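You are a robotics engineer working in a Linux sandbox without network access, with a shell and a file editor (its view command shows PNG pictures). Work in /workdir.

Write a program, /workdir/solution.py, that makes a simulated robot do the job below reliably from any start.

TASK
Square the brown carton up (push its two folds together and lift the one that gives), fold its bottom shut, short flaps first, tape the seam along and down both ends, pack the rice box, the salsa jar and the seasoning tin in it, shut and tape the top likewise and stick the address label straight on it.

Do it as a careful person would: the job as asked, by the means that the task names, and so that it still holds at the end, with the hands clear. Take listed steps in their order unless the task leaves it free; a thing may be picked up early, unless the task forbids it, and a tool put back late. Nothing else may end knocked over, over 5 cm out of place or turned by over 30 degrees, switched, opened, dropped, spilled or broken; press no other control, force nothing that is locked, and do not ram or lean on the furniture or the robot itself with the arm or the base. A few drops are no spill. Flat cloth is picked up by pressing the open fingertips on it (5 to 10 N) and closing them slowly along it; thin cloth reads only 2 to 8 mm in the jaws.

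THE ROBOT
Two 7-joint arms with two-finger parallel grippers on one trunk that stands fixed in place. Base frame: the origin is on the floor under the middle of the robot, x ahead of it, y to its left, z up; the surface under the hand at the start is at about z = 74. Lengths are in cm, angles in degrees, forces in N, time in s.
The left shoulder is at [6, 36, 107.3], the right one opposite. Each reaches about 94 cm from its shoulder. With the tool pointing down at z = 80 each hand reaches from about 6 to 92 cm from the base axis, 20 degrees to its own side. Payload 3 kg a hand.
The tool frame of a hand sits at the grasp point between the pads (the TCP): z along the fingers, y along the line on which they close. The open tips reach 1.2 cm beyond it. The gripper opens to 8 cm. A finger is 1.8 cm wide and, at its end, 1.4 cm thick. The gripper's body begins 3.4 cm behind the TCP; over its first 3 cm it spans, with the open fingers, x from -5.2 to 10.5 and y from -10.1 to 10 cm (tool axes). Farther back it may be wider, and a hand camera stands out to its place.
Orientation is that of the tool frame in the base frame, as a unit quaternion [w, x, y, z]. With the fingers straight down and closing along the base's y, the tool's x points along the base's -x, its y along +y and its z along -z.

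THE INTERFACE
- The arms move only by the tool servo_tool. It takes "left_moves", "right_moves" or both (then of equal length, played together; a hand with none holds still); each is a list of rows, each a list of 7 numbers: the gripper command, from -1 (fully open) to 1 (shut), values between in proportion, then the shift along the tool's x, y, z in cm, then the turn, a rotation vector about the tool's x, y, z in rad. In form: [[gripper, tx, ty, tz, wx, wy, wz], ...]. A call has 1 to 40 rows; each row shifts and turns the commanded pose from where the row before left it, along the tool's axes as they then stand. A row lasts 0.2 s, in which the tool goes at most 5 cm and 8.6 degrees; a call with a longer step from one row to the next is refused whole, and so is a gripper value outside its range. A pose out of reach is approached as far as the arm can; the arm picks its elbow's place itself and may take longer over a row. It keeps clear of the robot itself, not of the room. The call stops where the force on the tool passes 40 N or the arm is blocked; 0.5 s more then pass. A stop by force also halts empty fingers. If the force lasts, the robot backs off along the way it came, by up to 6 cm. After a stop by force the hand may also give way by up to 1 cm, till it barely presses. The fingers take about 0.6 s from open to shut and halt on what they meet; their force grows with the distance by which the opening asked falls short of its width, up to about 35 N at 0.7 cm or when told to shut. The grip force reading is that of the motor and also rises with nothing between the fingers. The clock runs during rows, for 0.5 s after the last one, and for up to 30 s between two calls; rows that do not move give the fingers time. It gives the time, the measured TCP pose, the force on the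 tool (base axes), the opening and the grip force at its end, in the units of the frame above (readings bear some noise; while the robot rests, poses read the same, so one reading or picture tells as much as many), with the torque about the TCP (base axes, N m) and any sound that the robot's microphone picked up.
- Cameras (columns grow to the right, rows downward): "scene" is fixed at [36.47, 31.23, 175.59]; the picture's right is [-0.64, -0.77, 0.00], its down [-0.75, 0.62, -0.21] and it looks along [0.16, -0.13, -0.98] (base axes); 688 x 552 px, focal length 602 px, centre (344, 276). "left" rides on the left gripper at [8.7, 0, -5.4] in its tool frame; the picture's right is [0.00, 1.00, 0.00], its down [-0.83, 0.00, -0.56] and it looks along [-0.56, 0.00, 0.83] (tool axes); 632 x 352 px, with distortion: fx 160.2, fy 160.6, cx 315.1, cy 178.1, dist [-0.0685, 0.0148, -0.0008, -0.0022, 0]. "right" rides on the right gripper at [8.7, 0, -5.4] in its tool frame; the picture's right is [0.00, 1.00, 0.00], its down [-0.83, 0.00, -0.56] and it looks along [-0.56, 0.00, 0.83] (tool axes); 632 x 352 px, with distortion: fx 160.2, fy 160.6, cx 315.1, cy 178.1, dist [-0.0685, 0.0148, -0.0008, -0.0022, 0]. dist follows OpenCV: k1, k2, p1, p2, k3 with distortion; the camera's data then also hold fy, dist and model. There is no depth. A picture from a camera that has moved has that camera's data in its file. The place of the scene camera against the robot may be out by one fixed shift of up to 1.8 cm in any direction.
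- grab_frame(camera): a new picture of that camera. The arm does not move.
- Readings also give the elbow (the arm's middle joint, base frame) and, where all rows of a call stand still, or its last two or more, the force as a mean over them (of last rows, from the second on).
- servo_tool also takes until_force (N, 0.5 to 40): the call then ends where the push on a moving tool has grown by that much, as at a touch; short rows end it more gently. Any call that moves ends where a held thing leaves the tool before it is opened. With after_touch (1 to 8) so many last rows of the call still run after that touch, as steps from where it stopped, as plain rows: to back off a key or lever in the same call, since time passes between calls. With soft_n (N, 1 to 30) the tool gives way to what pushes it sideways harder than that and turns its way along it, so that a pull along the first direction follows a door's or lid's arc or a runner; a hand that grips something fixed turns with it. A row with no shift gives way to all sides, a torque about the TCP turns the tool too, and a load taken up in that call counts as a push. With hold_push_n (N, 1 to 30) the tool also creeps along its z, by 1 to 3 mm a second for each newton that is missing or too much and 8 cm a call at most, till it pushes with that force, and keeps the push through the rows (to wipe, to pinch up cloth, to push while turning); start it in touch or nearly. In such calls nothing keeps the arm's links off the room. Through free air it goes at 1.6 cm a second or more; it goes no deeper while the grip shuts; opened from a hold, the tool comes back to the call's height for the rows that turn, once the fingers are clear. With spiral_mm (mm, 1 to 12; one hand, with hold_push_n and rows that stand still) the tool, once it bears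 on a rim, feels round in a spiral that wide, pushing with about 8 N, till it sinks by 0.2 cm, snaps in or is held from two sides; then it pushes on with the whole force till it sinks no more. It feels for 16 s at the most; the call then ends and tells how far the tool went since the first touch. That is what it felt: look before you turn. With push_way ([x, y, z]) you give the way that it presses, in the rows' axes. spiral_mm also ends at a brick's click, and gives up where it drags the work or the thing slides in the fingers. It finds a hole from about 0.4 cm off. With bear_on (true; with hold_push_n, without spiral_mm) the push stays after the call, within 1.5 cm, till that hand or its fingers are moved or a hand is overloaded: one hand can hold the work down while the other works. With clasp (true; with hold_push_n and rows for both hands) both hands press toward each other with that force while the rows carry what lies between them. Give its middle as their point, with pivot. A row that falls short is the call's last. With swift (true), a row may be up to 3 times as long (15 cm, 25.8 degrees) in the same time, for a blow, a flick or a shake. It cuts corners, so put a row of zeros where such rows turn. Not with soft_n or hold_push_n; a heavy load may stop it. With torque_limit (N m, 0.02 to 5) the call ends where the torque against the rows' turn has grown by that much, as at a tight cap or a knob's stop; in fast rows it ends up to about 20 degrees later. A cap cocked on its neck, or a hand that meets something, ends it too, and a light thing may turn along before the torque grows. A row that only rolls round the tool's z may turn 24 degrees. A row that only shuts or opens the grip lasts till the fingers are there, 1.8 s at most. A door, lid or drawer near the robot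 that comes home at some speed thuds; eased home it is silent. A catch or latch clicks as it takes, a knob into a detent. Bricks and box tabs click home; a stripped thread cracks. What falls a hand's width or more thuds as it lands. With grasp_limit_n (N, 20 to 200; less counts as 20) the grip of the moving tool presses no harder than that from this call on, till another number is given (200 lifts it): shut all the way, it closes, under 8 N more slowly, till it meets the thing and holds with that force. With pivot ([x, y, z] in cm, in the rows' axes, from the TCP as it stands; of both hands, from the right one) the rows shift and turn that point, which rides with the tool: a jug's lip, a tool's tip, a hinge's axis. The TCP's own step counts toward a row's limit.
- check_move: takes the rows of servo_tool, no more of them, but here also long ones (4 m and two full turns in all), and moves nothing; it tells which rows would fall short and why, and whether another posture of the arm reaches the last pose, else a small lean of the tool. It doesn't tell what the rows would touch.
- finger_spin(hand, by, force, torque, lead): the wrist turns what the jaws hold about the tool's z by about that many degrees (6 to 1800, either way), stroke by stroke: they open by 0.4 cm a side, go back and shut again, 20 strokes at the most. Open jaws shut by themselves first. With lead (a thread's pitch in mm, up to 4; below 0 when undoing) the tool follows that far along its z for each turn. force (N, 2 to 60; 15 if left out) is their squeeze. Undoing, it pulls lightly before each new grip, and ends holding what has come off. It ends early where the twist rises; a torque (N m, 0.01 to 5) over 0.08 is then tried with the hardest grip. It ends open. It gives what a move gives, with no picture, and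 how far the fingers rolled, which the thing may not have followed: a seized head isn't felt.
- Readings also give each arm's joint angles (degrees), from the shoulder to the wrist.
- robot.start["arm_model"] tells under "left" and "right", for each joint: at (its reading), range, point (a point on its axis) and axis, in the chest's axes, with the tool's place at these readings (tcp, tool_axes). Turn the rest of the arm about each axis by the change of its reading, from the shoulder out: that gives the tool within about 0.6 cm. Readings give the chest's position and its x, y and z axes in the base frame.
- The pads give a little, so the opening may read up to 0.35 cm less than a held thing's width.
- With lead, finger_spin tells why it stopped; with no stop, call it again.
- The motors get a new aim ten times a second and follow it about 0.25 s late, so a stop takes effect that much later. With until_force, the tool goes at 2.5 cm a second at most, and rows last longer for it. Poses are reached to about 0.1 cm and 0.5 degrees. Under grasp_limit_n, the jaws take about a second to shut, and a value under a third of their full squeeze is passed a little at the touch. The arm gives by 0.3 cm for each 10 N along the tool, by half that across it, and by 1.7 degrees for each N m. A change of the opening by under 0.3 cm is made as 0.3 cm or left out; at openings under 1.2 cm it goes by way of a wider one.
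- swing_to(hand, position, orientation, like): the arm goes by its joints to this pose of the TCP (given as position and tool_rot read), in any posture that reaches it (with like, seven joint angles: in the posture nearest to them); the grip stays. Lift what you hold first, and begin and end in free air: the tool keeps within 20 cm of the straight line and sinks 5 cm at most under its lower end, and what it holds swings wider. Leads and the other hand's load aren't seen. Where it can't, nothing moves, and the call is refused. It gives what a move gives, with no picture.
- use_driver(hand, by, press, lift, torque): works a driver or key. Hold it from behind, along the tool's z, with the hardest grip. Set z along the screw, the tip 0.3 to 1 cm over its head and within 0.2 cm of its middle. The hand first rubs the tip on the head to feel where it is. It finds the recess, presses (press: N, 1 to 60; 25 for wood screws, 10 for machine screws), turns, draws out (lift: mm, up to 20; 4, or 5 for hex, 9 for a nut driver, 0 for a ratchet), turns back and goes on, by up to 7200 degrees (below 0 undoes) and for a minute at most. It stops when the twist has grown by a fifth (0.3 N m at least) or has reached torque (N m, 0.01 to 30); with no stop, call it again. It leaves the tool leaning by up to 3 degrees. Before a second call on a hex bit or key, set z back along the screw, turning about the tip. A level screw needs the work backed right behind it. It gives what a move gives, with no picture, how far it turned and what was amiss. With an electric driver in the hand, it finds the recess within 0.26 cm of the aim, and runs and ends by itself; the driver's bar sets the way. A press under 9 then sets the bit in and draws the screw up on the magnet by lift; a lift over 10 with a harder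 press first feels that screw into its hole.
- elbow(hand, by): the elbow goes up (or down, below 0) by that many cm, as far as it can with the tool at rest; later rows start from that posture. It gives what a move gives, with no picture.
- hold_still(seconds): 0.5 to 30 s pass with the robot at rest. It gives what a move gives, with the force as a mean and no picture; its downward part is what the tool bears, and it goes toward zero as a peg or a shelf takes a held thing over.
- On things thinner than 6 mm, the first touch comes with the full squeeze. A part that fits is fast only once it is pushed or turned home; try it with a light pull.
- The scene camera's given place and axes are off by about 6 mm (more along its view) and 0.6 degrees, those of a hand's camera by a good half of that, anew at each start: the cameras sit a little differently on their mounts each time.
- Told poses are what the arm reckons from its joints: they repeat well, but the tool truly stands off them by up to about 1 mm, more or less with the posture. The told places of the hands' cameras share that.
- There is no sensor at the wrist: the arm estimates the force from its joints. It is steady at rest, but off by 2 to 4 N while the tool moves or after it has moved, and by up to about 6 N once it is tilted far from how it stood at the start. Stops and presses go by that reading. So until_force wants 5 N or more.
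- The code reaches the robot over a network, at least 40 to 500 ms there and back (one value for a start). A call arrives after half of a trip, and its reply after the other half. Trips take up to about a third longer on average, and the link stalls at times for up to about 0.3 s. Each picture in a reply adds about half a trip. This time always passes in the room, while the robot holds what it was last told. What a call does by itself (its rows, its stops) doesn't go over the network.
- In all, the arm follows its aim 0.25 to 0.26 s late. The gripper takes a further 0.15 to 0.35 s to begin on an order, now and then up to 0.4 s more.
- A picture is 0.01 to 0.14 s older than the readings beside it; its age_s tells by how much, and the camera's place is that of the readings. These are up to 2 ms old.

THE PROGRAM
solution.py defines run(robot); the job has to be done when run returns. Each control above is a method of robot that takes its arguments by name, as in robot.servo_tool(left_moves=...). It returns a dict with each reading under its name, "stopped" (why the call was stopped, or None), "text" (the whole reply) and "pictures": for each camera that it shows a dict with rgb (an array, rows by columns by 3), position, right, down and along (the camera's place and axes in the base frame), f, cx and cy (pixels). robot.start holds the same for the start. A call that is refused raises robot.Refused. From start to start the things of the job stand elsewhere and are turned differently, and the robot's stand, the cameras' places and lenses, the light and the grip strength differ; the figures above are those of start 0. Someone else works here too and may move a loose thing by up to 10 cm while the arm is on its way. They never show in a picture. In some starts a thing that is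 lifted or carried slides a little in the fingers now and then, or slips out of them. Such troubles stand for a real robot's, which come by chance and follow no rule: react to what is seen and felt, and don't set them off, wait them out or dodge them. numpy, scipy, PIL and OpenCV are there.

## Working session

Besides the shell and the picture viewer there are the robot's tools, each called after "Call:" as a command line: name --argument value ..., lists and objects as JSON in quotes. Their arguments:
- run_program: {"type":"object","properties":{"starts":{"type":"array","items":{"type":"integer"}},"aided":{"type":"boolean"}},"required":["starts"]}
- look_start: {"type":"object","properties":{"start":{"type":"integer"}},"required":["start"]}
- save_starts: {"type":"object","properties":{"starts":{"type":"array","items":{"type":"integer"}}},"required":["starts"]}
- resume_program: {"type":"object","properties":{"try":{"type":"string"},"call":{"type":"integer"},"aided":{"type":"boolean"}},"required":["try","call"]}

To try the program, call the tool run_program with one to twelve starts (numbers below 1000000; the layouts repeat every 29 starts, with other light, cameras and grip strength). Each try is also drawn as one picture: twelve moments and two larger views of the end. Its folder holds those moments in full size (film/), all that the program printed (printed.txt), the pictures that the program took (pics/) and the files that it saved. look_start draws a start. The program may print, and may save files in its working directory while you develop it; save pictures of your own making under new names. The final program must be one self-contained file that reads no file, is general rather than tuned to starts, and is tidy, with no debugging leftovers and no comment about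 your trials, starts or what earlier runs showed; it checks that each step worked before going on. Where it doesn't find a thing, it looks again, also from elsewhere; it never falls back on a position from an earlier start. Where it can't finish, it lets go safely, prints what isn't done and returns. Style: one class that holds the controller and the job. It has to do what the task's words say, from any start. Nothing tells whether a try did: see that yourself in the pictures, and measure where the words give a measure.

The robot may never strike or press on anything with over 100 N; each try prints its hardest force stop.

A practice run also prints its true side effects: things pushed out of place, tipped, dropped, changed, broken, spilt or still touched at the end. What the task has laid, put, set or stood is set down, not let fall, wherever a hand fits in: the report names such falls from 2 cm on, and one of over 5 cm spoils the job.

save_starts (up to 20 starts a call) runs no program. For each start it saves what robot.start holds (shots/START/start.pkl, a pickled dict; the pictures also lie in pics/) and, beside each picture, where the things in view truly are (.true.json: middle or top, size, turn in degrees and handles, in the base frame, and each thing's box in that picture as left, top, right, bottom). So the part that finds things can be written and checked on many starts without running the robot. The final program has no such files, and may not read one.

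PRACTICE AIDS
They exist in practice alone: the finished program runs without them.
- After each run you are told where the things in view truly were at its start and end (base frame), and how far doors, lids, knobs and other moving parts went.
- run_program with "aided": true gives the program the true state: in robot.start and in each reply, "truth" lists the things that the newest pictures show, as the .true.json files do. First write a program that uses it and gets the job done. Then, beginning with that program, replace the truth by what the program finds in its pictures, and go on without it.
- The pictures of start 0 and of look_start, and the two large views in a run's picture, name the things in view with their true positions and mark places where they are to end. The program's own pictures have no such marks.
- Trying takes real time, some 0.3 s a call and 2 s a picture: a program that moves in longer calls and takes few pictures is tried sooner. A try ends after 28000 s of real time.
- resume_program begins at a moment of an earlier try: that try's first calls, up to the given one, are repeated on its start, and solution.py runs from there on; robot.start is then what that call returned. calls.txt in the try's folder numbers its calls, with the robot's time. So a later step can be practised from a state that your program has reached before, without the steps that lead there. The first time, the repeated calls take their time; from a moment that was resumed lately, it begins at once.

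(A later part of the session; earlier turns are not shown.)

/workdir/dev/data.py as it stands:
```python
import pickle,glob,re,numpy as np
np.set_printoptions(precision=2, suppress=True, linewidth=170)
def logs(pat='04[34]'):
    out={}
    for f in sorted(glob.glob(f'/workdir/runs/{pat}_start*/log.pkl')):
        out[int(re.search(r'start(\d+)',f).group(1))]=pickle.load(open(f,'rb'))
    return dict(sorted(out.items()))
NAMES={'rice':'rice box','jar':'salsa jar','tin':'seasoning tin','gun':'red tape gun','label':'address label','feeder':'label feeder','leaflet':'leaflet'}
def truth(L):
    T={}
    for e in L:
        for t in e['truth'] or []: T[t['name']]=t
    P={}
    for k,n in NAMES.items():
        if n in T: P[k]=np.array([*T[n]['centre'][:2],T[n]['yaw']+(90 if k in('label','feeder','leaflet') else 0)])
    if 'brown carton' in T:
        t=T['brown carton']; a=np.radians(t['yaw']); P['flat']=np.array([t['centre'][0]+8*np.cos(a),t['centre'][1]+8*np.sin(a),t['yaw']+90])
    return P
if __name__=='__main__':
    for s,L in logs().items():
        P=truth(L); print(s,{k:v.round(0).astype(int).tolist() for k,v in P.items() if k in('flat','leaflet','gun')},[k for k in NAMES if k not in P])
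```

```bash
cd /workdir; cat src/a_head.py src/a_models.py
```

```text
"""Erect a carton, tape its bottom, pack it, tape its top and label it.

Lengths are in cm and angles in degrees. A pose is a 4 x 4 matrix, a way is a list of poses, and
a place is (x, y, yaw) on the table.
"""
import itertools

import cv2
import numpy as np
from scipy.spatial import ConvexHull
from scipy.spatial.transform import Rotation

HANDS = ("left", "right")
SIDE = {"left": 1, "right": -1}
OTHER = {"left": "right", "right": "left"}
X, Y, Z = np.eye(3)
TABLE = 74.0
HIGH = 112.0            # a hand at this height is above everything on the table
TIP = 1.2               # the fingertips reach this far beyond the TCP
OPEN = 8.0
UNFIT = 20.0            # a plan that costs this much cannot be carried out


def shift(x=0.0, y=0.0, z=0.0):
    pose = np.eye(4)
    pose[:3, 3] = x, y, z
    return pose


def turn(axis, angle):
    pose = np.eye(4)
    pose[:3, :3] = Rotation.from_rotvec(np.asarray(axis) * np.radians(angle)).as_matrix()
    return pose


def frame(place, z=TABLE):
    return shift(place[0], place[1], z) @ turn(Z, place[2])


def pointing(fingers, camera):
    """The tool's orientation with its fingers and its camera's side along these unit vectors."""
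    pose = np.eye(4)
    pose[:3, :3] = np.column_stack([camera, np.cross(fingers, camera), fingers])
    return pose


def at_height(pose, z):
    return shift(z=z - pose[2, 3]) @ pose


def apply(pose, points):
    return np.asarray(points) @ np.swapaxes(pose[..., :3, :3], -1, -2) + pose[..., None, :3, 3]


def wrap(angle, period=360):
    return (angle + period / 2) % period - period / 2


def sin(angle):
    return np.sin(np.radians(angle))


def cos(angle):
    return np.cos(np.radians(angle))


def stretch(ways, step, angle):
    """Fill in ways that are played together, so that no step or turn is longer than given."""
    filled = {hand: [way[0]] for hand, way in ways.items()}
    for ends in zip(*(zip(way, way[1:]) for way in ways.values())):
        moves = [(b[:3, 3] - a[:3, 3], Rotation.from_matrix(a[:3, :3].T @ b[:3, :3]).as_rotvec())
                 for a, b in ends]
        count = int(np.ceil(max(max(np.linalg.norm(move) / step, np.degrees(np.linalg.norm(spin)) / angle)
                                for move, spin in moves) - 1e-6)) or 1
        shares = np.arange(1, count + 1)[:, None] / count
        for way, (a, _), (move, spin) in zip(filled.values(), ends, moves):
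            poses = np.tile(a, (count, 1, 1))
            poses[:, :3, 3] += shares * move
            poses[:, :3, :3] = a[:3, :3] @ Rotation.from_rotvec(shares * spin).as_matrix()
            way.extend(poses)
    return {hand: np.array(way) for hand, way in filled.items()}


def block(pose, low, high):
    """An obstacle: a box between two corners in the axes of a pose."""
    low, high = np.array(low, float), np.array(high, float)
    return np.linalg.inv(pose @ shift(*(low + high) / 2)), (high - low) / 2


def clearance(balls, blocks):
    """The gap between each ball (x, y, z, radius) and the nearest block."""
    gap = np.full(balls.shape[:-1], 99.0)
    for inverse, half in blocks:
        out = np.abs(balls[..., :3] @ inverse[:3, :3].T + inverse[:3, 3]) - half
        gap = np.minimum(gap, np.linalg.norm(np.maximum(out, 0), axis=-1) + np.minimum(out.max(-1), 0))
    return gap - balls[..., 3]


def crowding(gap, wanted):
    """A cost that rises as a gap falls below the wanted one, and rules out an overlap."""
    return 4 * np.clip(1 - gap / wanted, 0, None) ** 2 + UNFIT * (gap < 0)


def hand_balls(poses, opening=OPEN):
    """Balls that fill the gripper, its camera and the wrist at each of the poses."""
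    balls = [(0, y, z, radius) for y in np.linspace(-8.1, 8.1, 7) for z, radius in ((-5.5, 2.1), (-9, 2.5))]
    balls += [(-3.5, 0, -6.5, 1.9), (8.9, 0, -6.8, 2.0), (5, 0, -9, 1.4),
              (0, 0, -14, 4.6), (0, 0, -19, 4.8), (0, 0, -24, 4.8)]
    for side in (1, -1):
        balls += [(0, side * (opening / 2 + out), z, radius)
                  for out, z, radius in ((0.6, 0.3, 0.9), (0.8, -1.0, 0.95), (1.5, -2.4, 1.2))]
    return placed(np.asarray(poses), np.array(balls))


def placed(poses, balls):
    centres = apply(poses, balls[:, :3])
    return np.concatenate([centres, np.broadcast_to(balls[:, 3:], centres.shape[:-1] + (1,))], -1)



def box(xs, ys, zs):
    return np.array(list(itertools.product(xs, ys, zs)), float)


def drum(x, y, radius, zs):
    return np.array([(x + radius * cos(a), y + radius * sin(a), z) for a in range(0, 360, 15) for z in zs])


def both_ways(half):
    return -half, half


def carton(hinge, short, long):
    """The standing carton, with its upper flaps folded in by these angles."""
    parts = [box(both_ways(LONG + SKIN), both_ways(WIDE + SKIN), (0, hinge + SKIN))]
    for side in (1, -1):
        parts.append(np.concatenate([box((side * (LONG - out * sin(short)),), both_ways(WIDE - 0.3),
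                                         (hinge - 0.35 + out * cos(short),)) for out in (0, FLAP)]))
        parts.append(np.concatenate([box(both_ways(LONG - 0.2), (side * (WIDE - out * sin(long)),),
                                         (hinge + out * cos(long),)) for out in (0, FLAP)]))
    return [("brown", part) for part in parts]


LONG, WIDE = 11.65, 8.2             # from the carton's middle to the hinges of its short and long flaps
WALL, FLAP = 10.1, 8.05             # the height of its walls and of its flaps
UPTURNED, UPRIGHT = 18.2, 10.4      # the height of the upper hinges, upside down and the right way up
SKIN = 0.15                         # its outer faces lie this far outside the hinges
PAD_EDGE = [(0.76, 5.0, 0.95), (0.76, 5.0, -0.44), (-0.98, 5.0, -0.44)]     # of the open finger at +y
RIM = 0.8
LEAFLET = shift(-9.6) @ turn(Y, 34)     # the leaflet leans back from its lower edge

# Hue (or None), saturation and brightness of each colour, where the table's grey has brightness 1.
COLOURS = {"brown": ((15, 38), (0.24, 0.9), (0.2, 9)), "yellow": ((35, 55), (0.45, 2), (0.3, 9)),
           "gold": ((33, 58), (0.28, 2), (0.3, 9)), "red": ((-18, 14), (0.36, 2), (0.2, 9)),
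           "orange": ((16, 36), (0.45, 2), (0.3, 9)), "green": ((85, 175), (0.22, 2), (-1, 9)),
           "white": (None, (-1, 0.25), (1.25, 9)), "silver": (None, (-1, 0.28), (1.22, 99)),
           "slate": ((170, 280), (-0.02, 0.6), (-1, 0.9)), "dark": (None, (-1, 0.45), (-1, 0.5))}

# A model is a list of convex parts, each in front of those before it, with the colours that it may show.
MODELS = {
    "flat": [("brown", box(both_ways(13.1), both_ways(19.5), (0.3, 0.9)))],
    "tall": [("brown", box(both_ways(13.1), both_ways(WIDE + SKIN), (0, 2 * (LONG + SKIN))))],
    "tube": carton(UPTURNED, 0, 0), "bottom folded": carton(UPTURNED, 90, 46),
    "bottom taped": carton(UPTURNED, 90, 90),
    "on its side": [("brown", box((-13.1, 5.3), both_ways(WIDE + SKIN), (0, 2 * (LONG + SKIN))))],
    "open": carton(UPRIGHT, 0, 0), "spread": carton(UPRIGHT, -41, -19),
    "top folded": carton(UPRIGHT, 60, 46), "top taped": carton(UPRIGHT, 90, 90),
    "rice": [("yellow", box(both_ways(5.25), both_ways(2.0), (0, 7.2)))],
    "jar": [("red white", drum(0, 0, 2.7, (0, 5.8))), ("gold white", drum(0, 0, 2.6, (6.0, 7.0)))],
    "tin": [("green silver", box(both_ways(2.8), both_ways(1.7), (0, 7.0))),
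            ("silver", box(both_ways(2.8), both_ways(1.7), (7.0, 7.4)))],
    "gun": [("red", box((-15.2, -2.4), (-2.8, -0.6), (1.3, 4.5))),
            ("orange dark", np.r_[drum(14.2, -5.15, 1.1, (0.9, 5.7)), box((7.0,), (5.0,), (0.9, 5.7))]),
            ("orange", drum(3.6, 0.9, 5.3, (0.9, 5.7))), ("red", drum(3.6, 0.9, 3.8, (5.8,)))],
    "label": [("slate dark", box((-3.3, 8.5), both_ways(6.0), (0, 7.4))),
              ("white", box(both_ways(5.7), both_ways(3.8), (7.5,)))],
    "leaflet": [(colour, apply(LEAFLET, box((0,), ys, zs))) for colour, ys, zs in (
        ("white", both_ways(21), (0, 10)), ("brown", (-4.4, 4.4), (2.3, 7.8)), ("brown", (-18.5, -9), (1.2, 8.2)))],
}
YAWS = {"jar": (0,), "flat": range(0, 180, 15), "rice": range(0, 180, 20), "tin": range(0, 180, 30),
        "leaflet": range(-75, 76, 15)}
```

```bash
cd /workdir; cat src/b_sight.py
```

```text
def project(view, points):
    """The pixels at which a view shows points."""
    local = apply(np.linalg.inv(view["eye"]), np.reshape(points, (-1, 3)))
    x, y = np.clip(local[:, :2] / np.maximum(local[:, 2:], 1e-3), -2.6, 2.6).T
    k1, k2, p1, p2, k3 = view["dist"]
    r2 = x * x + y * y
    gain = 1 + r2 * (k1 + r2 * (k2 + r2 * k3))
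    u = view["cx"] + view["f"] * (x * gain + 2 * p1 * x * y + p2 * (r2 + 2 * x * x))
    v = view["cy"] + view["fy"] * (y * gain + 2 * p2 * x * y + p1 * (r2 + 2 * y * y))
    return np.stack([u, v], -1).reshape(np.shape(points)[:-1] + (2,)).astype(np.float32)


def sample(image, pixels):
    return cv2.remap(image, pixels, None, cv2.INTER_LINEAR)


def rays(view, pixels):
    lens = np.array([[view["f"], 0, view["cx"]], [0, view["fy"], view["cy"]], [0, 0, 1]])
    flat = cv2.undistortPoints(np.float64(pixels).reshape(-1, 1, 2), lens, np.float64(view["dist"]))[:, 0]
    out = np.c_[flat, np.ones(len(flat))] @ view["eye"][:3, :3].T
    return (out / np.linalg.norm(out, axis=1, keepdims=True)).reshape(np.shape(pixels)[:-1] + (3,))


def level(view, points, z):
    """Where the lines of sight to points cross the height z."""
    eye = view["eye"][:3, 3]
    return eye[:2] + (points[:, :2] - eye[:2]) * (z - eye[2]) / np.minimum(points[:, 2:] - eye[2], -1e-3)


def make_view(picture, correction=(0, 0, 0)):
    eye = shift(*np.add(picture["position"], correction))
    eye[:3, :3] = np.column_stack([picture["right"], picture["down"], picture["along"]])
    return dict(picture, eye=eye, rgb=np.float32(picture["rgb"]))


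def mount_error(picture, tool):
    """How far a hand's camera sits from its told place, by where the open fingers' dark pads end."""
    view = make_view(picture)
    light = np.log(cv2.GaussianBlur(view["rgb"].mean(2), (0, 0), 0.8) + 20)
    corners = np.array(PAD_EDGE)
    shares = np.linspace(0.1, 0.9, 9)[:, None, None]
    edge = (corners[:-1] + shares * np.diff(corners, axis=0)).reshape(-1, 3)
    edge = np.r_[edge, edge * (1, -1, 1)]
    outward = np.float32(np.sign(edge[:, 1:2]) * (1.6, 0))
    best = np.zeros(3)
    for step in (0.1, 0.02):
        errors = best + step * np.array(list(itertools.product(range(-11, 12), repeat=3)))
        pixels = project(view, apply(tool, edge - errors[:, None]))
        contrast = sample(light, pixels + outward) - sample(light, pixels - outward)
        best = errors[np.argmax(np.tanh(contrast / 0.7).sum(1))]
    return best


def prepare_view(view, balls):
    """Mark what the robot hides, and scale the colours so that the table's grey becomes 1."""
    height, width = view["rgb"].shape[:2]
    sight = rays(view, np.dstack(np.meshgrid(np.arange(1.5, width, 4), np.arange(1.5, height, 4))))
    towards = balls[:, :3] - view["eye"][:3, 3]
    spare = (towards ** 2).sum(1) - (balls[:, 3] + 0.4) ** 2
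    hidden = (sight @ towards[spare > 4].T > np.sqrt(spare[spare > 4])).any(-1) | (sight[..., 2] > -0.3)
    view["seen"] = cv2.resize(np.float32(~hidden), (width, height))
    colours = cv2.resize(view["rgb"], hidden.shape[::-1], interpolation=cv2.INTER_AREA)
    greys = colours[~hidden & (sight[..., 2] < -0.6)]
    greys = greys[(greys.min(1) > 0.78 * greys.max(1)) & (greys.mean(1) > 55)]
    if len(greys) > 50:
        view["rgb"] = view["rgb"] / np.float32(np.median(greys, 0))
    return view


def evidence(rgb, colours):
    """How well each pixel has one of the named colours, from -1 to 1."""
    hue, saturation, brightness = cv2.split(cv2.cvtColor(rgb, cv2.COLOR_RGB2HSV))
    best = np.full_like(hue, -1)
    for colour in colours.split():
        hues, saturations, values = COLOURS[colour]
        value = brightness
        if colour == "silver":      # it differs from the table next to it only by a little more red
            value = (rgb[..., 0] / np.median(np.r_[rgb[..., 0][(saturation < 0.2) & (value > 0.7)], 1])) ** 2
        margins = [(saturation - saturations[0]) / 0.1, (saturations[1] - saturation) / 0.1,
                   (value - values[0]) / 0.2, (values[1] - value) / 0.15]
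        if hues:
            margins.append((np.ptp(hues) / 2 - np.abs(wrap(hue - np.mean(hues)))) / 4)
        best = np.maximum(best, np.min(margins, 0))
    return np.float32(np.minimum(best, 1))


def outlines(view, model, place, z):
    pose = frame(place)
    return [level(view, apply(pose, points), z) for _, points in model]


def matcher(views, model, places, reach, scale):
    """A function that tells how well a model matches the views, within a reach of these places.

    Each view is laid out flat at the model's top, with `scale` pixels to the cm. The model is painted
    on it part by part, with a rim round it that should have none of its colours.
    """
    z = TABLE + max(points[:, 2].max() for _, points in model)
    sheets = []
    for view in views:
        cover = np.concatenate([np.concatenate(outlines(view, model, place, z)) for place in places])
        low, high = cover.min(0) - reach, cover.max(0) + reach
        xs, ys = np.meshgrid(*(np.arange(a, min(b, a + 120), 1 / scale) for a, b in zip(low, high)))
        pixels = project(view, np.dstack([xs, ys, np.full_like(xs, z)]))
        rgb, seen = sample(view["rgb"], pixels), sample(view["seen"], pixels)
        maps = {colour: evidence(rgb, colour) * seen for colour, _ in model}
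        rim = -np.max(list(maps.values()), 0)
        weight = 1 / np.sum((view["eye"][:3, 3] - (*places[0][:2], z)) ** 2)
        sheets.append((view, low, weight, seen, [rim] + [maps[colour] for colour, _ in model]))

    def match(place):
        """For the rim and for each part: the evidence in it, the area that is seen, and its whole area."""
        totals = np.zeros((len(model) + 1, 3))
        for view, low, weight, seen, maps in sheets:
            canvas = np.zeros(seen.shape, np.uint8)
            hulls = [cv2.convexHull(np.int32(np.round((outline - low) * scale * 16)))
                     for outline in outlines(view, model, place, z)]
            cv2.polylines(canvas, hulls, True, 1, int(2 * RIM * scale), shift=4)
            for index, hull in enumerate(hulls):
                cv2.fillConvexPoly(canvas, hull, index + 2, shift=4)
            for index, values in enumerate(maps):
                mask = cv2.compare(canvas, index + 1, cv2.CMP_EQ)
                area = weight * cv2.countNonZero(mask)
                totals[index] += area * cv2.mean(values, mask)[0], area * cv2.mean(seen, mask)[0], area
        return totals

    return match


def climb(score, place, steps, rounds):
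    """Go uphill from a place, with steps that are halved so many times."""
    place, steps, best = np.array(place, float), np.array(steps, float), score(place)
    for _ in range(rounds):
        for _ in range(8):
            start = best
            for move in np.r_[np.diag(steps), -np.diag(steps)]:
                value = score(place + move) if move.any() else best
                if value > best:
                    place, best = place + move, value
            if best == start:
                break
        steps /= 2
    return place


def fit(views, name, starts, fine=True):
    """Fit a thing's model to the views from some places: the best place, and its merit up to 1."""
    model = MODELS[name]
    size = np.ptp(np.concatenate([points for _, points in model])[:, :2], axis=0).max()
    lever = 0 if name == "jar" else 115 / size
    stages = [(4 + size / 6, 2 + 16 / size, 0.6 + size / 30, 3), (2.5, 4 + 60 / size, 0.3, 4)]
    for reach, scale, step, rounds in stages[:1 + fine]:
        match = matcher(views, model, starts, reach, scale)

        def score(place):
            totals = match(place).sum(0)
            return totals[0] / (totals[2] + 1e-9)

        ends = [climb(score, start, (step, step, step * lever), rounds) for start in sorted(starts, key=score)[-2:]]
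        starts = [max(ends, key=score)]
    x, y, yaw = starts[0]
    totals = match(starts[0])
    rim, body = totals[0], totals[1:].sum(0)
    parts = totals[1:, 0] / (totals[1:, 1] + 0.03 * body[2] + 1e-9)
    merit = (rim[0] / (rim[1] + 1e-9) + body[0] / (body[1] + 1e-9) + parts.min()) / 3
    return np.array([x, y, wrap(yaw)]), merit * min(1, 2.5 * body[1] / (body[2] + 1e-9))


def search(views, name, centre, radius):
    """Fit a thing from the patches within a radius that may be parts of it: the best place and merit."""
    xs, ys = np.meshgrid(*(np.arange(c - radius, c + radius, 0.4) for c in centre[:2]))
    found = []
    for colours, points in MODELS[name]:
        colour = colours.split()[0]
        middle, expected = points.mean(0), cv2.contourArea(cv2.convexHull(np.float32(points[:, :2])))
        patches, tried = [], []
        for view in views if colour != "silver" else ():
            pixels = project(view, np.dstack([xs, ys, np.full_like(xs, TABLE + middle[2])]))
            mask = evidence(sample(view["rgb"], pixels), colour) * sample(view["seen"], pixels) > 0
            mask = cv2.morphologyEx(np.uint8(mask), cv2.MORPH_CLOSE, np.ones((3, 3), np.uint8))
            _, _, stats, centres = cv2.connectedComponentsWithStats(mask)
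            patches += zip(np.abs(np.log(0.16 * stats[1:, 4] / expected)), (xs[0, 0], ys[0, 0]) + 0.4 * centres[1:])
        for misfit, spot in sorted(patches, key=lambda patch: patch[0]):
            if misfit < 2 and len(tried) < 10 and all(np.linalg.norm(spot - other) > 2 for other in tried):
                tried.append(spot)
                found.append(fit(views, name, [(*spot - apply(turn(Z, yaw), [middle])[0, :2], yaw)
                                               for yaw in YAWS.get(name, range(0, 360, 20))], False))
    if not found:
        return None, -1
    return fit(views, name, [max(found, key=lambda item: item[1])[0]])
```

```bash
cd /workdir; cat src/b_ways.py
```

```text
# The hands' ways in the carton's frame: x runs along the seam, away from the robot, and z up from the table.
# A script is a list of moves; each is the length of its steps and a list of (left, right) poses, in which
# None holds a hand still.

def touching(point, orientation, part=(0, 0, TIP)):
    """The pose in which a part of the tool, given in its own axes, is at a point."""
    return shift(*point) @ orientation @ shift(*np.negative(part))


def opposite(pose):
    return pose, turn(Z, 180) @ pose


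def only(hand, poses):
    return [(pose, None) if hand == "left" else (None, pose) for pose in poses]


def raised(pair, height):
    return [shift(z=height) @ pose for pose in pair]


def ways_of(script, pose=np.eye(4)):
    return {hand: [pose @ each for each in itertools.accumulate(way, lambda a, b: a if b is None else b)]
            for hand, way in zip(HANDS, zip(*(pair for _, pairs in script for pair in pairs)))}


def sliding(start, end, far_hand, lift):
    """Clasp the flat carton by the ends of its flaps, and take it from one place to another."""
    def ends(place, gap, height):
        pair = [frame(place, height) @ touching((side * (13.1 + gap), 0, 0.15), pointing(-Z, -X), (side * 0.9, 0, TIP))
                for side in (1, -1)]
        return pair if far_hand == "left" else pair[::-1]

    return [(3, [ends(start, 1, 12), ends(start, 1, 2)]), (1, [ends(start, 1, 0)]), (0.4, [ends(start, -0.55, 0)]),
            (1.5, [ends(start + share * (end - start), -0.55, lift) for share in np.linspace(0, 1, 13)]),
            (1, [ends(end, -0.55, 0)]), (0.6, [ends(end, 1, 0)]), (3, [ends(end, 1, 12)])]


def squaring(lean):
    """Push the folds together and lift the right one; bend the walls past square, so that they spring back to it."""
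    def folds(opened, push=0.0, tipped=None, right_tilt=None):
        if tipped is None:
            tipped = np.interp(opened, (10, 30, 50, 90, 130, 160), (0, 6, 20, 37, 55, 68))
        lifted = opened - tipped
        left_tilt = 45 if right_tilt else np.interp(lifted, (10, 24, 30, 80), (-lean, 0, 0, 45))
        corner = np.array([0, 8 if right_tilt else np.interp(opened, (50, 125), (-3.5, 8)), 0.35])
        right_tilt = right_tilt or np.interp(lifted, (3, 12), (-lean, 0)) + np.interp(tipped, (20, 70), (0, 45))
        out = np.interp(opened, (2, 60), (0, 0.3)) - push
        return (touching(corner + (0, 23 * cos(tipped) + out, 23 * sin(tipped)), turn(X, -left_tilt) @ pointing(-Z, Y),
                         (-0.9, 0, np.interp(tipped, (0, 10), (1.0, 0.4)))),
                touching(corner + (0, -16 * cos(lifted) - out, 16 * sin(lifted)),
                         turn(X, right_tilt) @ pointing(-Z, -Y), (-0.9, 0, np.interp(lifted, (2, 6), (0.45, 0.45)))))

    opening = [folds(angle, np.interp(angle, (6, 12, 20, 30, 50), (1.05, 0.7, 0.4, 0.25, 0)))
               for angle in (4, 6, 9, 12, 16, *range(20, 131, 5), 133)]
    back = [folds(angle, 0, np.interp(angle, (95, 133), (60, 56.3)), 45) for angle in range(125, 99, -5)]
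    back += [folds(angle, 0, tipped, tilt)
             for angle, tipped, tilt in ((97, 65, 42), (95, 72, 38), (93, 80, 35), (92, 86, 34))]
    left, right = back[-1]
    return [(3, [raised(folds(2, -1), 12), raised(folds(2, -1), 2)]), (1, [folds(2, -1)]), (0.5, [folds(2, 1.05)]),
            (1, opening[:12]), (1, opening[12:]), (1, back), (0.5, [(shift(y=6) @ left, shift(y=-2) @ right)]),
            (3, [(shift(0, 9, 3) @ left, shift(0, -3, 14) @ right)])]


def turning(start, end, quarter, lift=1.5):
    """Clasp the long walls and roll the carton on by a quarter turn: 1 upturns it, 2 and 3 set it upright."""
    (along, up), hands_roll, squeeze = {1: ((-6, -2), -90, 0.6), 2: ((5.5, -1.5), -20, 0.6),
                                        3: ((5.5, WALL / 2 + 3), -90, 1.1)}[quarter]
    corners = box(both_ways(LONG + 0.2), (0,), (-13.1 if quarter == 1 else -WALL / 2 - 0.25, 13.1))

    def clasp(share, gap, height=0):
        roll = turn(Y, 90 * (quarter + share))
        body = frame(start + share * (end - start), height - apply(roll, corners)[:, 2].min())
        return [body @ shift(*apply(roll, [(along, side * (WIDE + SKIN + gap + TIP), up)])[0])
                @ turn(Y, hands_roll + 90 * share) @ pointing(-side * Y, Z) for side in (1, -1)]

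    return [(3, [clasp(0, 5, 8), clasp(0, 4)]), (1.5, [clasp(0, 1)]), (0.5, [clasp(0, -squeeze)]),
            (1, [clasp(0, -squeeze, lift)]), (2, [clasp(share, -squeeze, lift) for share in np.linspace(0, 1, 13)]),
            (0.7, [clasp(1, -squeeze)]), (1, [clasp(1, 1), clasp(1, 3.5)]), (3, [clasp(1, 5, 8)])]


def short_flaps(hinge, inward, up, aside=0, yaw=0):
    """The inner fingers at the short flaps, so far inward of their hinges and above them."""
    return opposite(touching((LONG - inward, aside, hinge - 0.35 + up), turn(Z, yaw) @ pointing(-Z, Y), (0, -5.4, TIP)))


def long_flaps(hinge, inward, up):
    return opposite(touching((0, WIDE - inward, hinge + up), turn(X, -20) @ pointing(-Z, Y), (-0.9, 0, TIP)))


def round_the_corners(hinge):
    return opposite(shift(14, 14, hinge + 13) @ pointing(-Z, Y))


def folding_bottom():
    """Fold the short flaps far in, so that they spring back level, and then the long ones."""
    def short(*points):
        return [short_flaps(UPTURNED, *point, yaw=-10) for point in points]

    def long(*points):
        return [long_flaps(UPTURNED, *point) for point in points]

    return [(3, short((-2, 14), (-1.5, 7))), (1.5, short((0, 7), (1.2, 6.6), (2.6, 5.2), (3.6, 3), (3.8, 0))),
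            (1.5, short((3.8, -2), (3.4, -3.7), (2.7, -3.8))), (2.5, short((3.6, -3.5), (3.8, 0), (3, 4), (0, 12))),
            (3, [round_the_corners(UPTURNED), *long((-5, 12), (-1.5, 7))]),
            (1.5, long((0, 7), (1.2, 6.6), (2.6, 5.7), (3.6, 4.5), (4.3, 2.5), (4.5, 0.3))),
            (3, long((4, 4), (-1, 9), (-8, 12)))]


def spreading():
    """Bend the top flaps outward, to make room for the hands."""
    return [(3, [short_flaps(UPRIGHT, 2.8, up) for up in (16, 6.2)]),
            (1.5, [short_flaps(UPRIGHT, 1.4 - 6.3 * sin(a), 6.3 * cos(a) + 0.2 * sin(a)) for a in np.linspace(0, 85, 7)]),
            (2.5, [short_flaps(UPRIGHT, -2, 6), short_flaps(UPRIGHT, -1, 12)]),
            (3, [round_the_corners(UPRIGHT), long_flaps(UPRIGHT, 3.6, 12), long_flaps(UPRIGHT, 3.6, 6)]),
            (1.5, [long_flaps(UPRIGHT, 1.9 - 6 * sin(a), 6 * cos(a) + 0.6) for a in np.linspace(0, 45, 5)]),
            (3, [long_flaps(UPRIGHT, 2, 8), long_flaps(UPRIGHT, 0, 14)])]


def folding_top():
    """Fold the short flaps; the left hand holds both down while the right hand shuts its long flap on them."""
    def short(*points):
        return [(short_flaps(UPRIGHT, inward + 9.4, *rest)[0], short_flaps(UPRIGHT, inward, *rest)[1])
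                for inward, *rest in points]

    def long(hand, *points):
        return only(hand, [long_flaps(UPRIGHT, *point)[HANDS.index(hand)] for point in points])

    def one(hand, *points):
        return only(hand, [pair[HANDS.index(hand)] for pair in short(*points)])

    arc = (-2.5, 6.6), (0, 7), (1.2, 6.6), (2.6, 5.7), (3.4, 4.5), (4, 2.5), (4.2, 0.3)
    return [(3, short((-7.5, 16), (-7, 4.8))),
            (1.5, short((-5, 5), (-2.5, 6.3), (0, 6.8, 0.5), (1.2, 6.6, 1.5), (2.6, 5.7, 2.7), (4, 4, 3.5),
                        (5, 2.4, 4.5), (5.2, 0.6, 4.5))),
            (1.5, one("right", (5.2, -0.2, 4.5)) + one("left", (7.65, 0.6, 4.5), (7.65, 0.1, 4.5))),
            (3, one("right", (4, 3, 4.5), (2, 11, 4.5)) + only("right", round_the_corners(UPRIGHT)[1:])
             + long("right", (-5.5, 11), (-4.3, 6.3))),
            (1.5, long("right", *arc)),
            (3, one("left", (7.65, 11, 4.5)) + long("left", (-5.5, 11), (-4.3, 6.3))), (1.5, long("left", *arc)),
            (3, [long_flaps(UPRIGHT, *point) for point in ((4, 4), (-1, 9), (-8, 14))])]


GUN_GRIP = shift(-4, -1.7, 2.6) @ pointing(-Z, -X)      # the hand on the gun's handle, in the gun's frame
ROLLER = shift(14.2, -5.15, 2.6)


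def rolling(hinge, along, up, tilt):
    """The right hand, with the gun's roller at a point and its handle raised by the tilt."""
    return shift(along, 0, hinge + up) @ turn(Y, tilt) @ turn(X, 90) @ np.linalg.inv(ROLLER) @ GUN_GRIP


def pressing(hinge, along, up, tilt):
    """The left hand, with one finger on each long flap."""
    return touching((along, 0, hinge + up), turn(Y, -tilt) @ pointing(-Z, -X), (0.9 * np.sign(tilt), 0, TIP))


def taping(hinge):
    """Roll the tape up the far wall, along the seam and down the near wall, and draw the gun off to cut it."""
    def gun(*points):
        return only("right", [rolling(hinge, *point) for point in points])

    def holder(*points):
        return only("left", [pressing(hinge, *point) for point in points])

    aside = [(shift(-3, 22, 12) @ pressing(hinge, -8.5, 4, 40), None)]
    return [(3, [(pressing(hinge, -8.5, 12, 40), rolling(hinge, 15, 10, 90))] + holder((-8.5, 7, 40))),
            (1.5, holder((-8.5, 1, 40))), (0.4, holder((-8.5, -0.35, 40))),
            (3, gun((14.5, -5, 90))), (0.5, gun((12.3, -5, 90))), (1, gun((12.3, -0.3, 90))),
            (0.5, gun((12.1, 0.5, 90), (11.5, 0.95, 90), (10.5, 1, 90))), (1, gun((-3, 1, 90))),
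            (3, holder((-8.5, 3, 40)) + aside), (1, gun((-4, 1, 75), (-5, 1, 60), (-6, 0.9, 45), (-7, 0.85, 32))),
            (3, [(shift(y=12) @ pressing(hinge, 7, 10, 0), None)] + holder((7, 10, 0), (7, 1.5, 0))),
            (0.3, holder((7, -0.3, 0))), (1, gun((-11.5, 0.85, 32))),
            (0.5, gun((-12.6, 0.85, 32), (-13.2, 0.2, 32), (-13.2, -1, 32), (-12.6, -1.3, 32))),
            (1, gun((-12.6, -7, 32))), (1, gun((-15, -7, 34), (-23, -7, 60))),
            (3, [(shift(y=10) @ pressing(hinge, 7, 14, 0), rolling(hinge, -23, 8, 60))])]
```

```bash
cd /workdir; cat src/c_motion.py; cat dev/x_survey.py dev/off.py /tmp/map.py
```

```text
class Packer:
    """The controller of the two arms, and the job."""

    def __init__(self, robot):
        self.robot = robot
        self.reading = robot.start
        self.sounds = []
        self.arms = {hand: self.arm_model(hand) for hand in HANDS}
        self.aim = {hand: self.pose(hand) for hand in HANDS}
        self.opening = {hand: OPEN for hand in HANDS}
        self.places = {}
        self.prepare()

    # Readings

    def note(self, reply):
        if "left_position" in reply:
            self.reading = reply
        self.sounds += [line for line in reply.get("text", "").splitlines() if line.startswith("heard")]
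        return reply

    def pose(self, hand):
        pose = shift(*self.reading[hand + "_position"])
        pose[:3, :3] = Rotation.from_quat(np.roll(self.reading[hand + "_tool_rot"], -1)).as_matrix()
        return pose

    def force(self, hand):
        return np.array(self.reading[hand + "_force"])

    def width(self, hand):
        return self.reading[hand + "_grip_width"]

    def joints(self, hand):
        return np.array(self.reading[hand + "_joint angles"], float)

    # Kinematics, for many postures at once

    def arm_model(self, hand):
        start = self.robot.start
        model = start["arm_model"][hand]
        chest = shift(*start["chest position"])
        chest[:3, :3] = np.array(start["chest axes"]).T
        tool = shift(*model["tcp"])
        tool[:3, :3] = Rotation.from_matrix(np.array(model["tool_axes"]).T).as_matrix()
        axes = np.array(model["axis"]) @ chest[:3, :3].T
        axes /= np.linalg.norm(axes, axis=1, keepdims=True)
        return {"zero": np.array(model["at"]), "range": np.array(model["range"]).T, "axes": axes,
                "points": apply(chest, model["point"]), "tool": chest @ tool,
                "cross": np.cross(np.eye(3), axes[:, None])}

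    def forward(self, hand, postures):
        """The tool's poses, and a point on each joint's axis and that axis."""
        arm = self.arms[hand]
        angles = (postures - arm["zero"])[:, :, None, None]
        steps = np.eye(3) + sin(angles) * arm["cross"] + (1 - cos(angles)) * (arm["cross"] @ arm["cross"])
        link = np.tile(np.eye(4), (len(postures), 1, 1))
        points, axes = np.empty((2, len(postures), 7, 3))
        for i in range(7):
            points[:, i] = link[:, :3, :3] @ arm["points"][i] + link[:, :3, 3]
            axes[:, i] = link[:, :3, :3] @ arm["axes"][i]
            link[:, :3, :3] = link[:, :3, :3] @ steps[:, i]
            link[:, :3, 3] = points[:, i] - link[:, :3, :3] @ arm["points"][i]
        return link @ arm["tool"], points, axes

    def inverse(self, hand, postures, goal, rounds=4):
        """Move the postures to a pose by the least turn of the joints, as the robot does."""
        for left in range(rounds, -1, -1):
            tool, points, axes = self.forward(hand, postures)
            spin = Rotation.from_matrix(goal[:3, :3] @ tool[:, :3, :3].transpose(0, 2, 1)).as_rotvec()
            error = np.c_[(goal[:3, 3] - tool[:, :3, 3]) / 100, spin]
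            miss = np.linalg.norm(error, axis=1)
            if not left or miss.max() < 1e-3:
                return postures, miss
            jacobian = np.concatenate([np.cross(axes, tool[:, None, :3, 3] - points) / 100, axes], 2)
            square = jacobian.transpose(0, 2, 1) @ jacobian + 1e-4 * np.eye(6)
            change = (jacobian @ np.linalg.solve(square, error[..., None]))[..., 0]
            change *= np.minimum(1, 0.4 / (np.abs(change).max(1, keepdims=True) + 1e-9))
            postures = np.clip(postures + np.degrees(change), *self.arms[hand]["range"])

    def arm_balls(self, hand, postures):
        """Balls that fill an arm from the shoulder to the wrist; the forearm bulges to one side."""
        tool, points, axes = self.forward(hand, postures.reshape(-1, 7))
        shoulder, elbow, wrist = points[:, 1], points[:, 3], points[:, 4]
        upper, fore, bulge = (-SIDE[hand] * axes[:, i] for i in (2, 4, 5))
        balls = [(shoulder + upper * length, 7.5) for length in (-10, 0, 12, 24)]
        balls += [(elbow + axes[:, 3] * out, 6.3) for out in (-5, 5)]
        balls += [(wrist - fore * back + bulge * out, radius) for back, out, radius in (
            (27, 0, 6.2), (19, 3, 5.8), (13, 8, 3.8), (7, 9, 3.8), (0, 7, 5.2), (0, 0, 5.2))]
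        balls += [(tool[:, :3, 3] - tool[:, :3, 2] * back, 4.7) for back in (17, 24)]
        balls = np.stack([np.c_[centre, np.full(len(centre), radius)] for centre, radius in balls], 1)
        return balls.reshape(postures.shape[:-1] + balls.shape[1:])

    def robot_balls(self, hand):
        return np.r_[self.arm_balls(hand, self.joints(hand)), hand_balls(self.pose(hand), self.width(hand))]

    # Planning

    def seeds(self, hand, pose):
        """A spread of postures that reach a pose."""
        postures = np.random.default_rng(0).uniform((-100, -60, -100, 40, -130, -20, -170),
                                                    (100, 70, 100, 160, 130, 160, 100), (90, 7))
        postures, miss = self.inverse(hand, postures, pose, 25)
        postures = postures[miss < 3e-3]
        return postures[np.unique(np.round(postures / 20), axis=0, return_index=True)[1]]

    def rate(self, hand, postures, way, blocks):
        """Follow a filled way from each posture; give the costs and the joints along it."""
        track, worst = [], np.zeros(len(postures))
        for pose in way:
            postures, miss = self.inverse(hand, postures, pose)
            track.append(postures)
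            worst = np.maximum(worst, miss)
        track = np.stack(track, 1)
        low, high = self.arms[hand]["range"]
        margin = np.minimum(track - low, high - track)
        margin[..., 3] = np.minimum(track[..., 3] - 26, 180 - track[..., 3])
        balls = self.arm_balls(hand, track)[:, :, 4:]
        gap = np.minimum(clearance(balls, blocks), balls[..., 2] - balls[..., 3] - TABLE)
        cost = 3 * (np.clip(1 - margin / 22, 0, None) ** 2).sum(-1) + crowding(gap.min(-1), 3)
        cost += 0.5 * (np.clip(36 - SIDE[hand] * balls[:, :, :2, 1].mean(-1), 0, None) / 30) ** 2
        cost += 0.5 * (np.clip(130 - balls[:, :, :2, 2].mean(-1), 0, None) / 25) ** 2
        return cost.max(1) + np.where(worst > 5e-3, UNFIT + 100 * worst, 0), track

    def gate(self, hand, pose):
        """The pose above all things from which a hand comes to a pose, drawn in if that is too far out."""
        pose = at_height(pose, max(HIGH, pose[2, 3]))
        out = pose[:3, 3] - 27 * pose[:3, 2] - self.arms[hand]["points"][1]
        spare = np.sqrt(max(66 ** 2 - out[2] ** 2, 0)) / np.hypot(*out[:2])
        return shift(*out[:2] * min(spare - 1, 0)) @ pose

    def postures(self, hand, way, blocks, transit):
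        """The best postures in which to begin a way: (cost, joints along the way, straight there)."""
        seeds = self.seeds(hand, way[0])
        if not len(seeds):
            return []
        penalty = np.zeros(len(seeds))
        if transit:
            here, others = self.gate(hand, self.aim[hand]), self.obstacles()
            now = self.inverse(hand, self.joints(hand)[None], here, 8)[0]
            sweep = now + np.linspace(0, 1, 12)[:, None] * (seeds[:, None] - now)
            tools = self.forward(hand, sweep.reshape(-1, 7))[0].reshape(len(seeds), -1, 4, 4)
            balls = np.concatenate([hand_balls(tools), self.arm_balls(hand, sweep)[:, :, 4:]], 2)
            penalty = 0.5 + np.abs(seeds - now).max(1) / 400 + crowding(clearance(balls, others).min((1, 2)), 4) / 4
            lead = stretch({hand: [here, way[0]]}, 5, 12)[hand]
            cost, track = self.rate(hand, now, lead, others)
            cost += crowding(clearance(hand_balls(lead), others).min(), 1)
            seeds, penalty = np.r_[track[:, -1], seeds], np.r_[np.maximum(cost - 2.5, 0), penalty]
        cost, track = self.rate(hand, seeds, way, blocks)
        cost += penalty
        return [(cost[i], track[i], transit and i == 0) for i in np.argsort(cost)[:8]]

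    def plan(self, ways, blocks, transit=True):
        """Choose the arms' postures for ways played together: [(cost, {hand: option})], best first."""
        ways = stretch({hand: [self.gate(hand, way[0]), *way] for hand, way in ways.items()}, 6, 14)
        options = {hand: self.postures(hand, way, blocks, transit) for hand, way in ways.items()}
        balls = {hand: [self.arm_balls(hand, track)[:, 2:] for _, track, _ in options[hand]] for hand in ways}
        plans = []
        for choice in itertools.product(*(range(len(options[hand])) for hand in ways)):
            chosen = {hand: options[hand][i] for hand, i in zip(ways, choice)}
            bodies = [balls[hand][i] for hand, i in zip(ways, choice)]
            if len(bodies) == 1 and transit:
                bodies.append(self.robot_balls(OTHER[next(iter(ways))])[None])
            cost = sum(option[0] for option in chosen.values())
            if len(bodies) == 2:
                a, b = bodies[0][:, :, None], bodies[1][:, None]
                gap = (np.linalg.norm(a[..., :3] - b[..., :3], axis=-1) - a[..., 3] - b[..., 3]).min()
                cost += crowding(gap + 1, 7)
            plans.append((cost, chosen))
        return sorted(plans, key=lambda plan: plan[0]) or [(10 * UNFIT, {})]

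    # Motion

    def move(self, ways, step=4.0, angle=8.0, rest=0, **options):
        """Play ways from the commanded poses on. A step is made in 0.2 s."""
        ways = stretch({hand: [self.aim[hand], *way] for hand, way in ways.items()}, step, angle)
        rows = {}
        for hand, way in ways.items():
            steps = np.linalg.inv(way[:-1]) @ way[1:]
            steps = np.c_[steps[:, :3, 3], Rotation.from_matrix(steps[:, :3, :3]).as_rotvec()]
            steps = np.r_[steps, np.zeros((rest, 6))]
            rows[hand + "_moves"] = np.c_[np.full(len(steps), 1 - 2 * self.opening[hand] / OPEN), steps]
        for first in range(0, len(steps), 40):
            part = {name: moves[first:first + 40].tolist() for name, moves in rows.items()}
            stopped = self.note(self.robot.servo_tool(**part, **options))["stopped"]
            if stopped:
                break
        for hand, way in ways.items():
            off = np.linalg.inv(way[-1]) @ self.pose(hand)
            if not stopped and (np.linalg.norm(off[:3, 3]) > 1.5 or np.trace(off[:3, :3]) < 1 + 2 * cos(6)):
                stopped = f"the {hand} hand fell short"
        for hand, way in ways.items():
            self.aim[hand] = self.pose(hand) if stopped else way[-1]
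        if stopped and "until_force" not in options:
            raise RuntimeError(stopped)
        return stopped

    def go(self, hand, *way, **options):
        return self.move({hand: way}, **options)

    def both(self, *pairs, **options):
        return self.move(dict(zip(HANDS, zip(*pairs))), **options)

    def grip(self, hand, opening):
        self.opening[hand] = min(opening, OPEN)
        self.go(hand, self.aim[hand], rest=3)

    def rise(self, *hands):
        low = {hand: [self.gate(hand, self.aim[hand])] for hand in hands if self.aim[hand][2, 3] < HIGH - 0.5}
        if low:
            self.move(low)

    def enter(self, ways, blocks):
        """Bring the hands high above the beginnings of their ways, in postures that suit the ways."""
        self.rise(*ways)
        refusal = "it is out of reach"
        gates = {hand: self.gate(hand, way[0]) for hand, way in ways.items()}
        for cost, chosen in self.plan(ways, blocks)[:12]:
            if cost >= UNFIT:
                break
            try:
                for hand, (_, track, straight) in chosen.items():
                    if not straight:
                        self.swing(hand, gates[hand], track[0])
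                self.move({hand: [gates[hand]] for hand in ways})
                return
            except self.robot.Refused as error:
                refusal = str(error)
        raise RuntimeError(refusal)

    def swing(self, hand, pose, posture):
        reply = self.note(self.robot.swing_to(
            hand=hand, position=pose[:3, 3].tolist(), like=posture.tolist(),
            orientation=np.roll(Rotation.from_matrix(pose[:3, :3]).as_quat(), 1).tolist()))
        self.aim[hand] = self.pose(hand) if reply["stopped"] else pose
        if reply["stopped"]:
            raise RuntimeError(reply["stopped"])

import pickle,time
CAM=shift(8.7,0,-5.4)
class Dev(Packer):
    def prepare(s): s.T={}; s.n=0; s.log=[]
    def obstacles(s): return [block(frame((t['centre'][0],t['centre'][1],t['yaw'])),(-t['size'][0]/2,-t['size'][1]/2,0),(t['size'][0]/2,t['size'][1]/2,t['foot_top_z'][1]-74)) for n,t in s.T.items() if 'carton' not in n and 'foot_top_z' in t]
    def snap(s,cam,tag):
        r=s.note(s.robot.grab_frame(camera=cam))
        for t in r.get('truth',[]): s.T[t['name']]=t
        s.log.append(dict(tag=tag,cam=cam,pic=r['pictures'][cam],truth=r.get('truth'),balls={h:s.robot_balls(h) for h in HANDS},pose={h:s.pose(h) for h in HANDS}))
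def run(robot):
    s=Dev(robot); t0=time.time()
    for t in robot.start['truth']: s.T[t['name']]=t
    def view(x,y,z,yaw=0,lean=20): return frame((x,y,yaw),z)@turn(Y,lean)@pointing(-Z,-X)@np.linalg.inv(CAM)
    try:
        S=(view(25,50,122),view(25,-45,122))
        s.enter({h:[S[i]] for i,h in enumerate(HANDS)},[]); s.snap('scene','S')
        for h in HANDS: s.snap(h,'S')
        t=s.T.get('brown carton'); c=np.array(t['centre'][:2])+8*np.array([cos(t['yaw']),sin(t['yaw'])]) if t else (55,12)
        F=frame((c[0],c[1],np.degrees(np.arctan2(c[1],c[0]))/2),0)
        s.enter({h:[F@view(-10,20*SIDE[h],116,lean=10)] for h in HANDS},[])
        for h in HANDS: s.snap(h,'A')
        s.enter({h:[S[i]] for i,h in enumerate(HANDS)},[])
        for name in('rice box','seasoning tin','address label','salsa jar','red tape gun'):
            t=s.T.get(name)
            if not t: print('no',name); continue
            h='left' if t['centre'][1]>10 else 'right'; c=(t['centre'][0],t['centre'][1],t['yaw'])
            if 'gun' in name: opts=[frame(c,90)@shift(-4,-1.7,0)@pointing(-Z,-X)]
            elif 'label' in name: opts=[frame(c,92)@turn(Z,90)@shift(-5,0,0)@turn(Y,-10)@pointing(-Z,-X)]
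            else: opts=[frame(c,88)@turn(Z,k)@pointing(-Z,-X) for k in range(0,360,90 if 'jar' in name else 180)]
            P=min(opts,key=lambda P:s.plan({h:[at_height(P,HIGH),P]},s.obstacles())[0][0])
            try: s.enter({h:[at_height(P,HIGH),P]},s.obstacles())
            except RuntimeError as e: print(name,e); continue
            s.go(h,at_height(P,100)); s.snap(h,'mid '+name); a=s.T[name]['centre']
            s.go(h,P); s.snap(h,name); (t['centre']!=s.T[name]['centre']) and print(name,t['centre'],a,s.T[name]['centre'])
            s.rise(h)
        s.enter({h:[S[i]] for i,h in enumerate(HANDS)},[]); s.snap('scene','E')
    finally:
        pickle.dump(s.log,open('log.pkl','wb')); print('real',time.time()-t0)
import sys,glob; sys.path.insert(0,'/workdir/dev')
from data import *
exec(''.join(open(f).read() for f in sorted(glob.glob('/workdir/src/*.py'))))
from lay import things
class R: 
    class Refused(Exception): pass
    def __init__(s,i): s.start=pickle.load(open(f'/workdir/shots/{i}/start.pkl','rb'))
def layouts():
    D=logs(); out={}
    for i in range(29):
        T=things(i); P=truth([dict(truth=list(T.values()))]+D.get(i,[]))
        t=T['brown carton inside top']; P.setdefault('flat',np.array([*(t['centre'][:2]+apply(turn(Z,t['yaw']+90),[(4.5,-8,0)])[0,:2]),t['yaw']+90]))
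        P.setdefault('leaflet',np.array([P['flat'][0]+(41.4 if P['flat'][2]==0 else 34),P['flat'][1],0]) if i!=15 else np.array([83,-56,-38.]))
        out[i]=P
    return out
import sys; sys.path.insert(0,'/workdir/dev')
from off import *
from multiprocessing import Pool
class P(Packer):
    def prepare(s): pass
s=P(R(0)); z=np.zeros(3)
S={'sq':squaring(0),'t1':turning(z,z,1),'t2':turning(z,z,2),'t3':turning(z,z,3),'fb':folding_bottom(),'tb':taping(UPTURNED),'sp':spreading(),'ft':folding_top(),'tt':taping(UPRIGHT)}
def job(p): return p,[s.plan(ways_of(v,frame(p)),[],False)[0][0] for v in S.values()]
print(list(S))
for p,c in Pool(2).map(job,[(x,y,0) for y in(0,10,20) for x in(42,48,56,64,72)]+[(56,10,a) for a in(-25,-12,12,25)]+[(56,-15,-25),(62,-29,-26)]): print(p,np.round(c,1))
```

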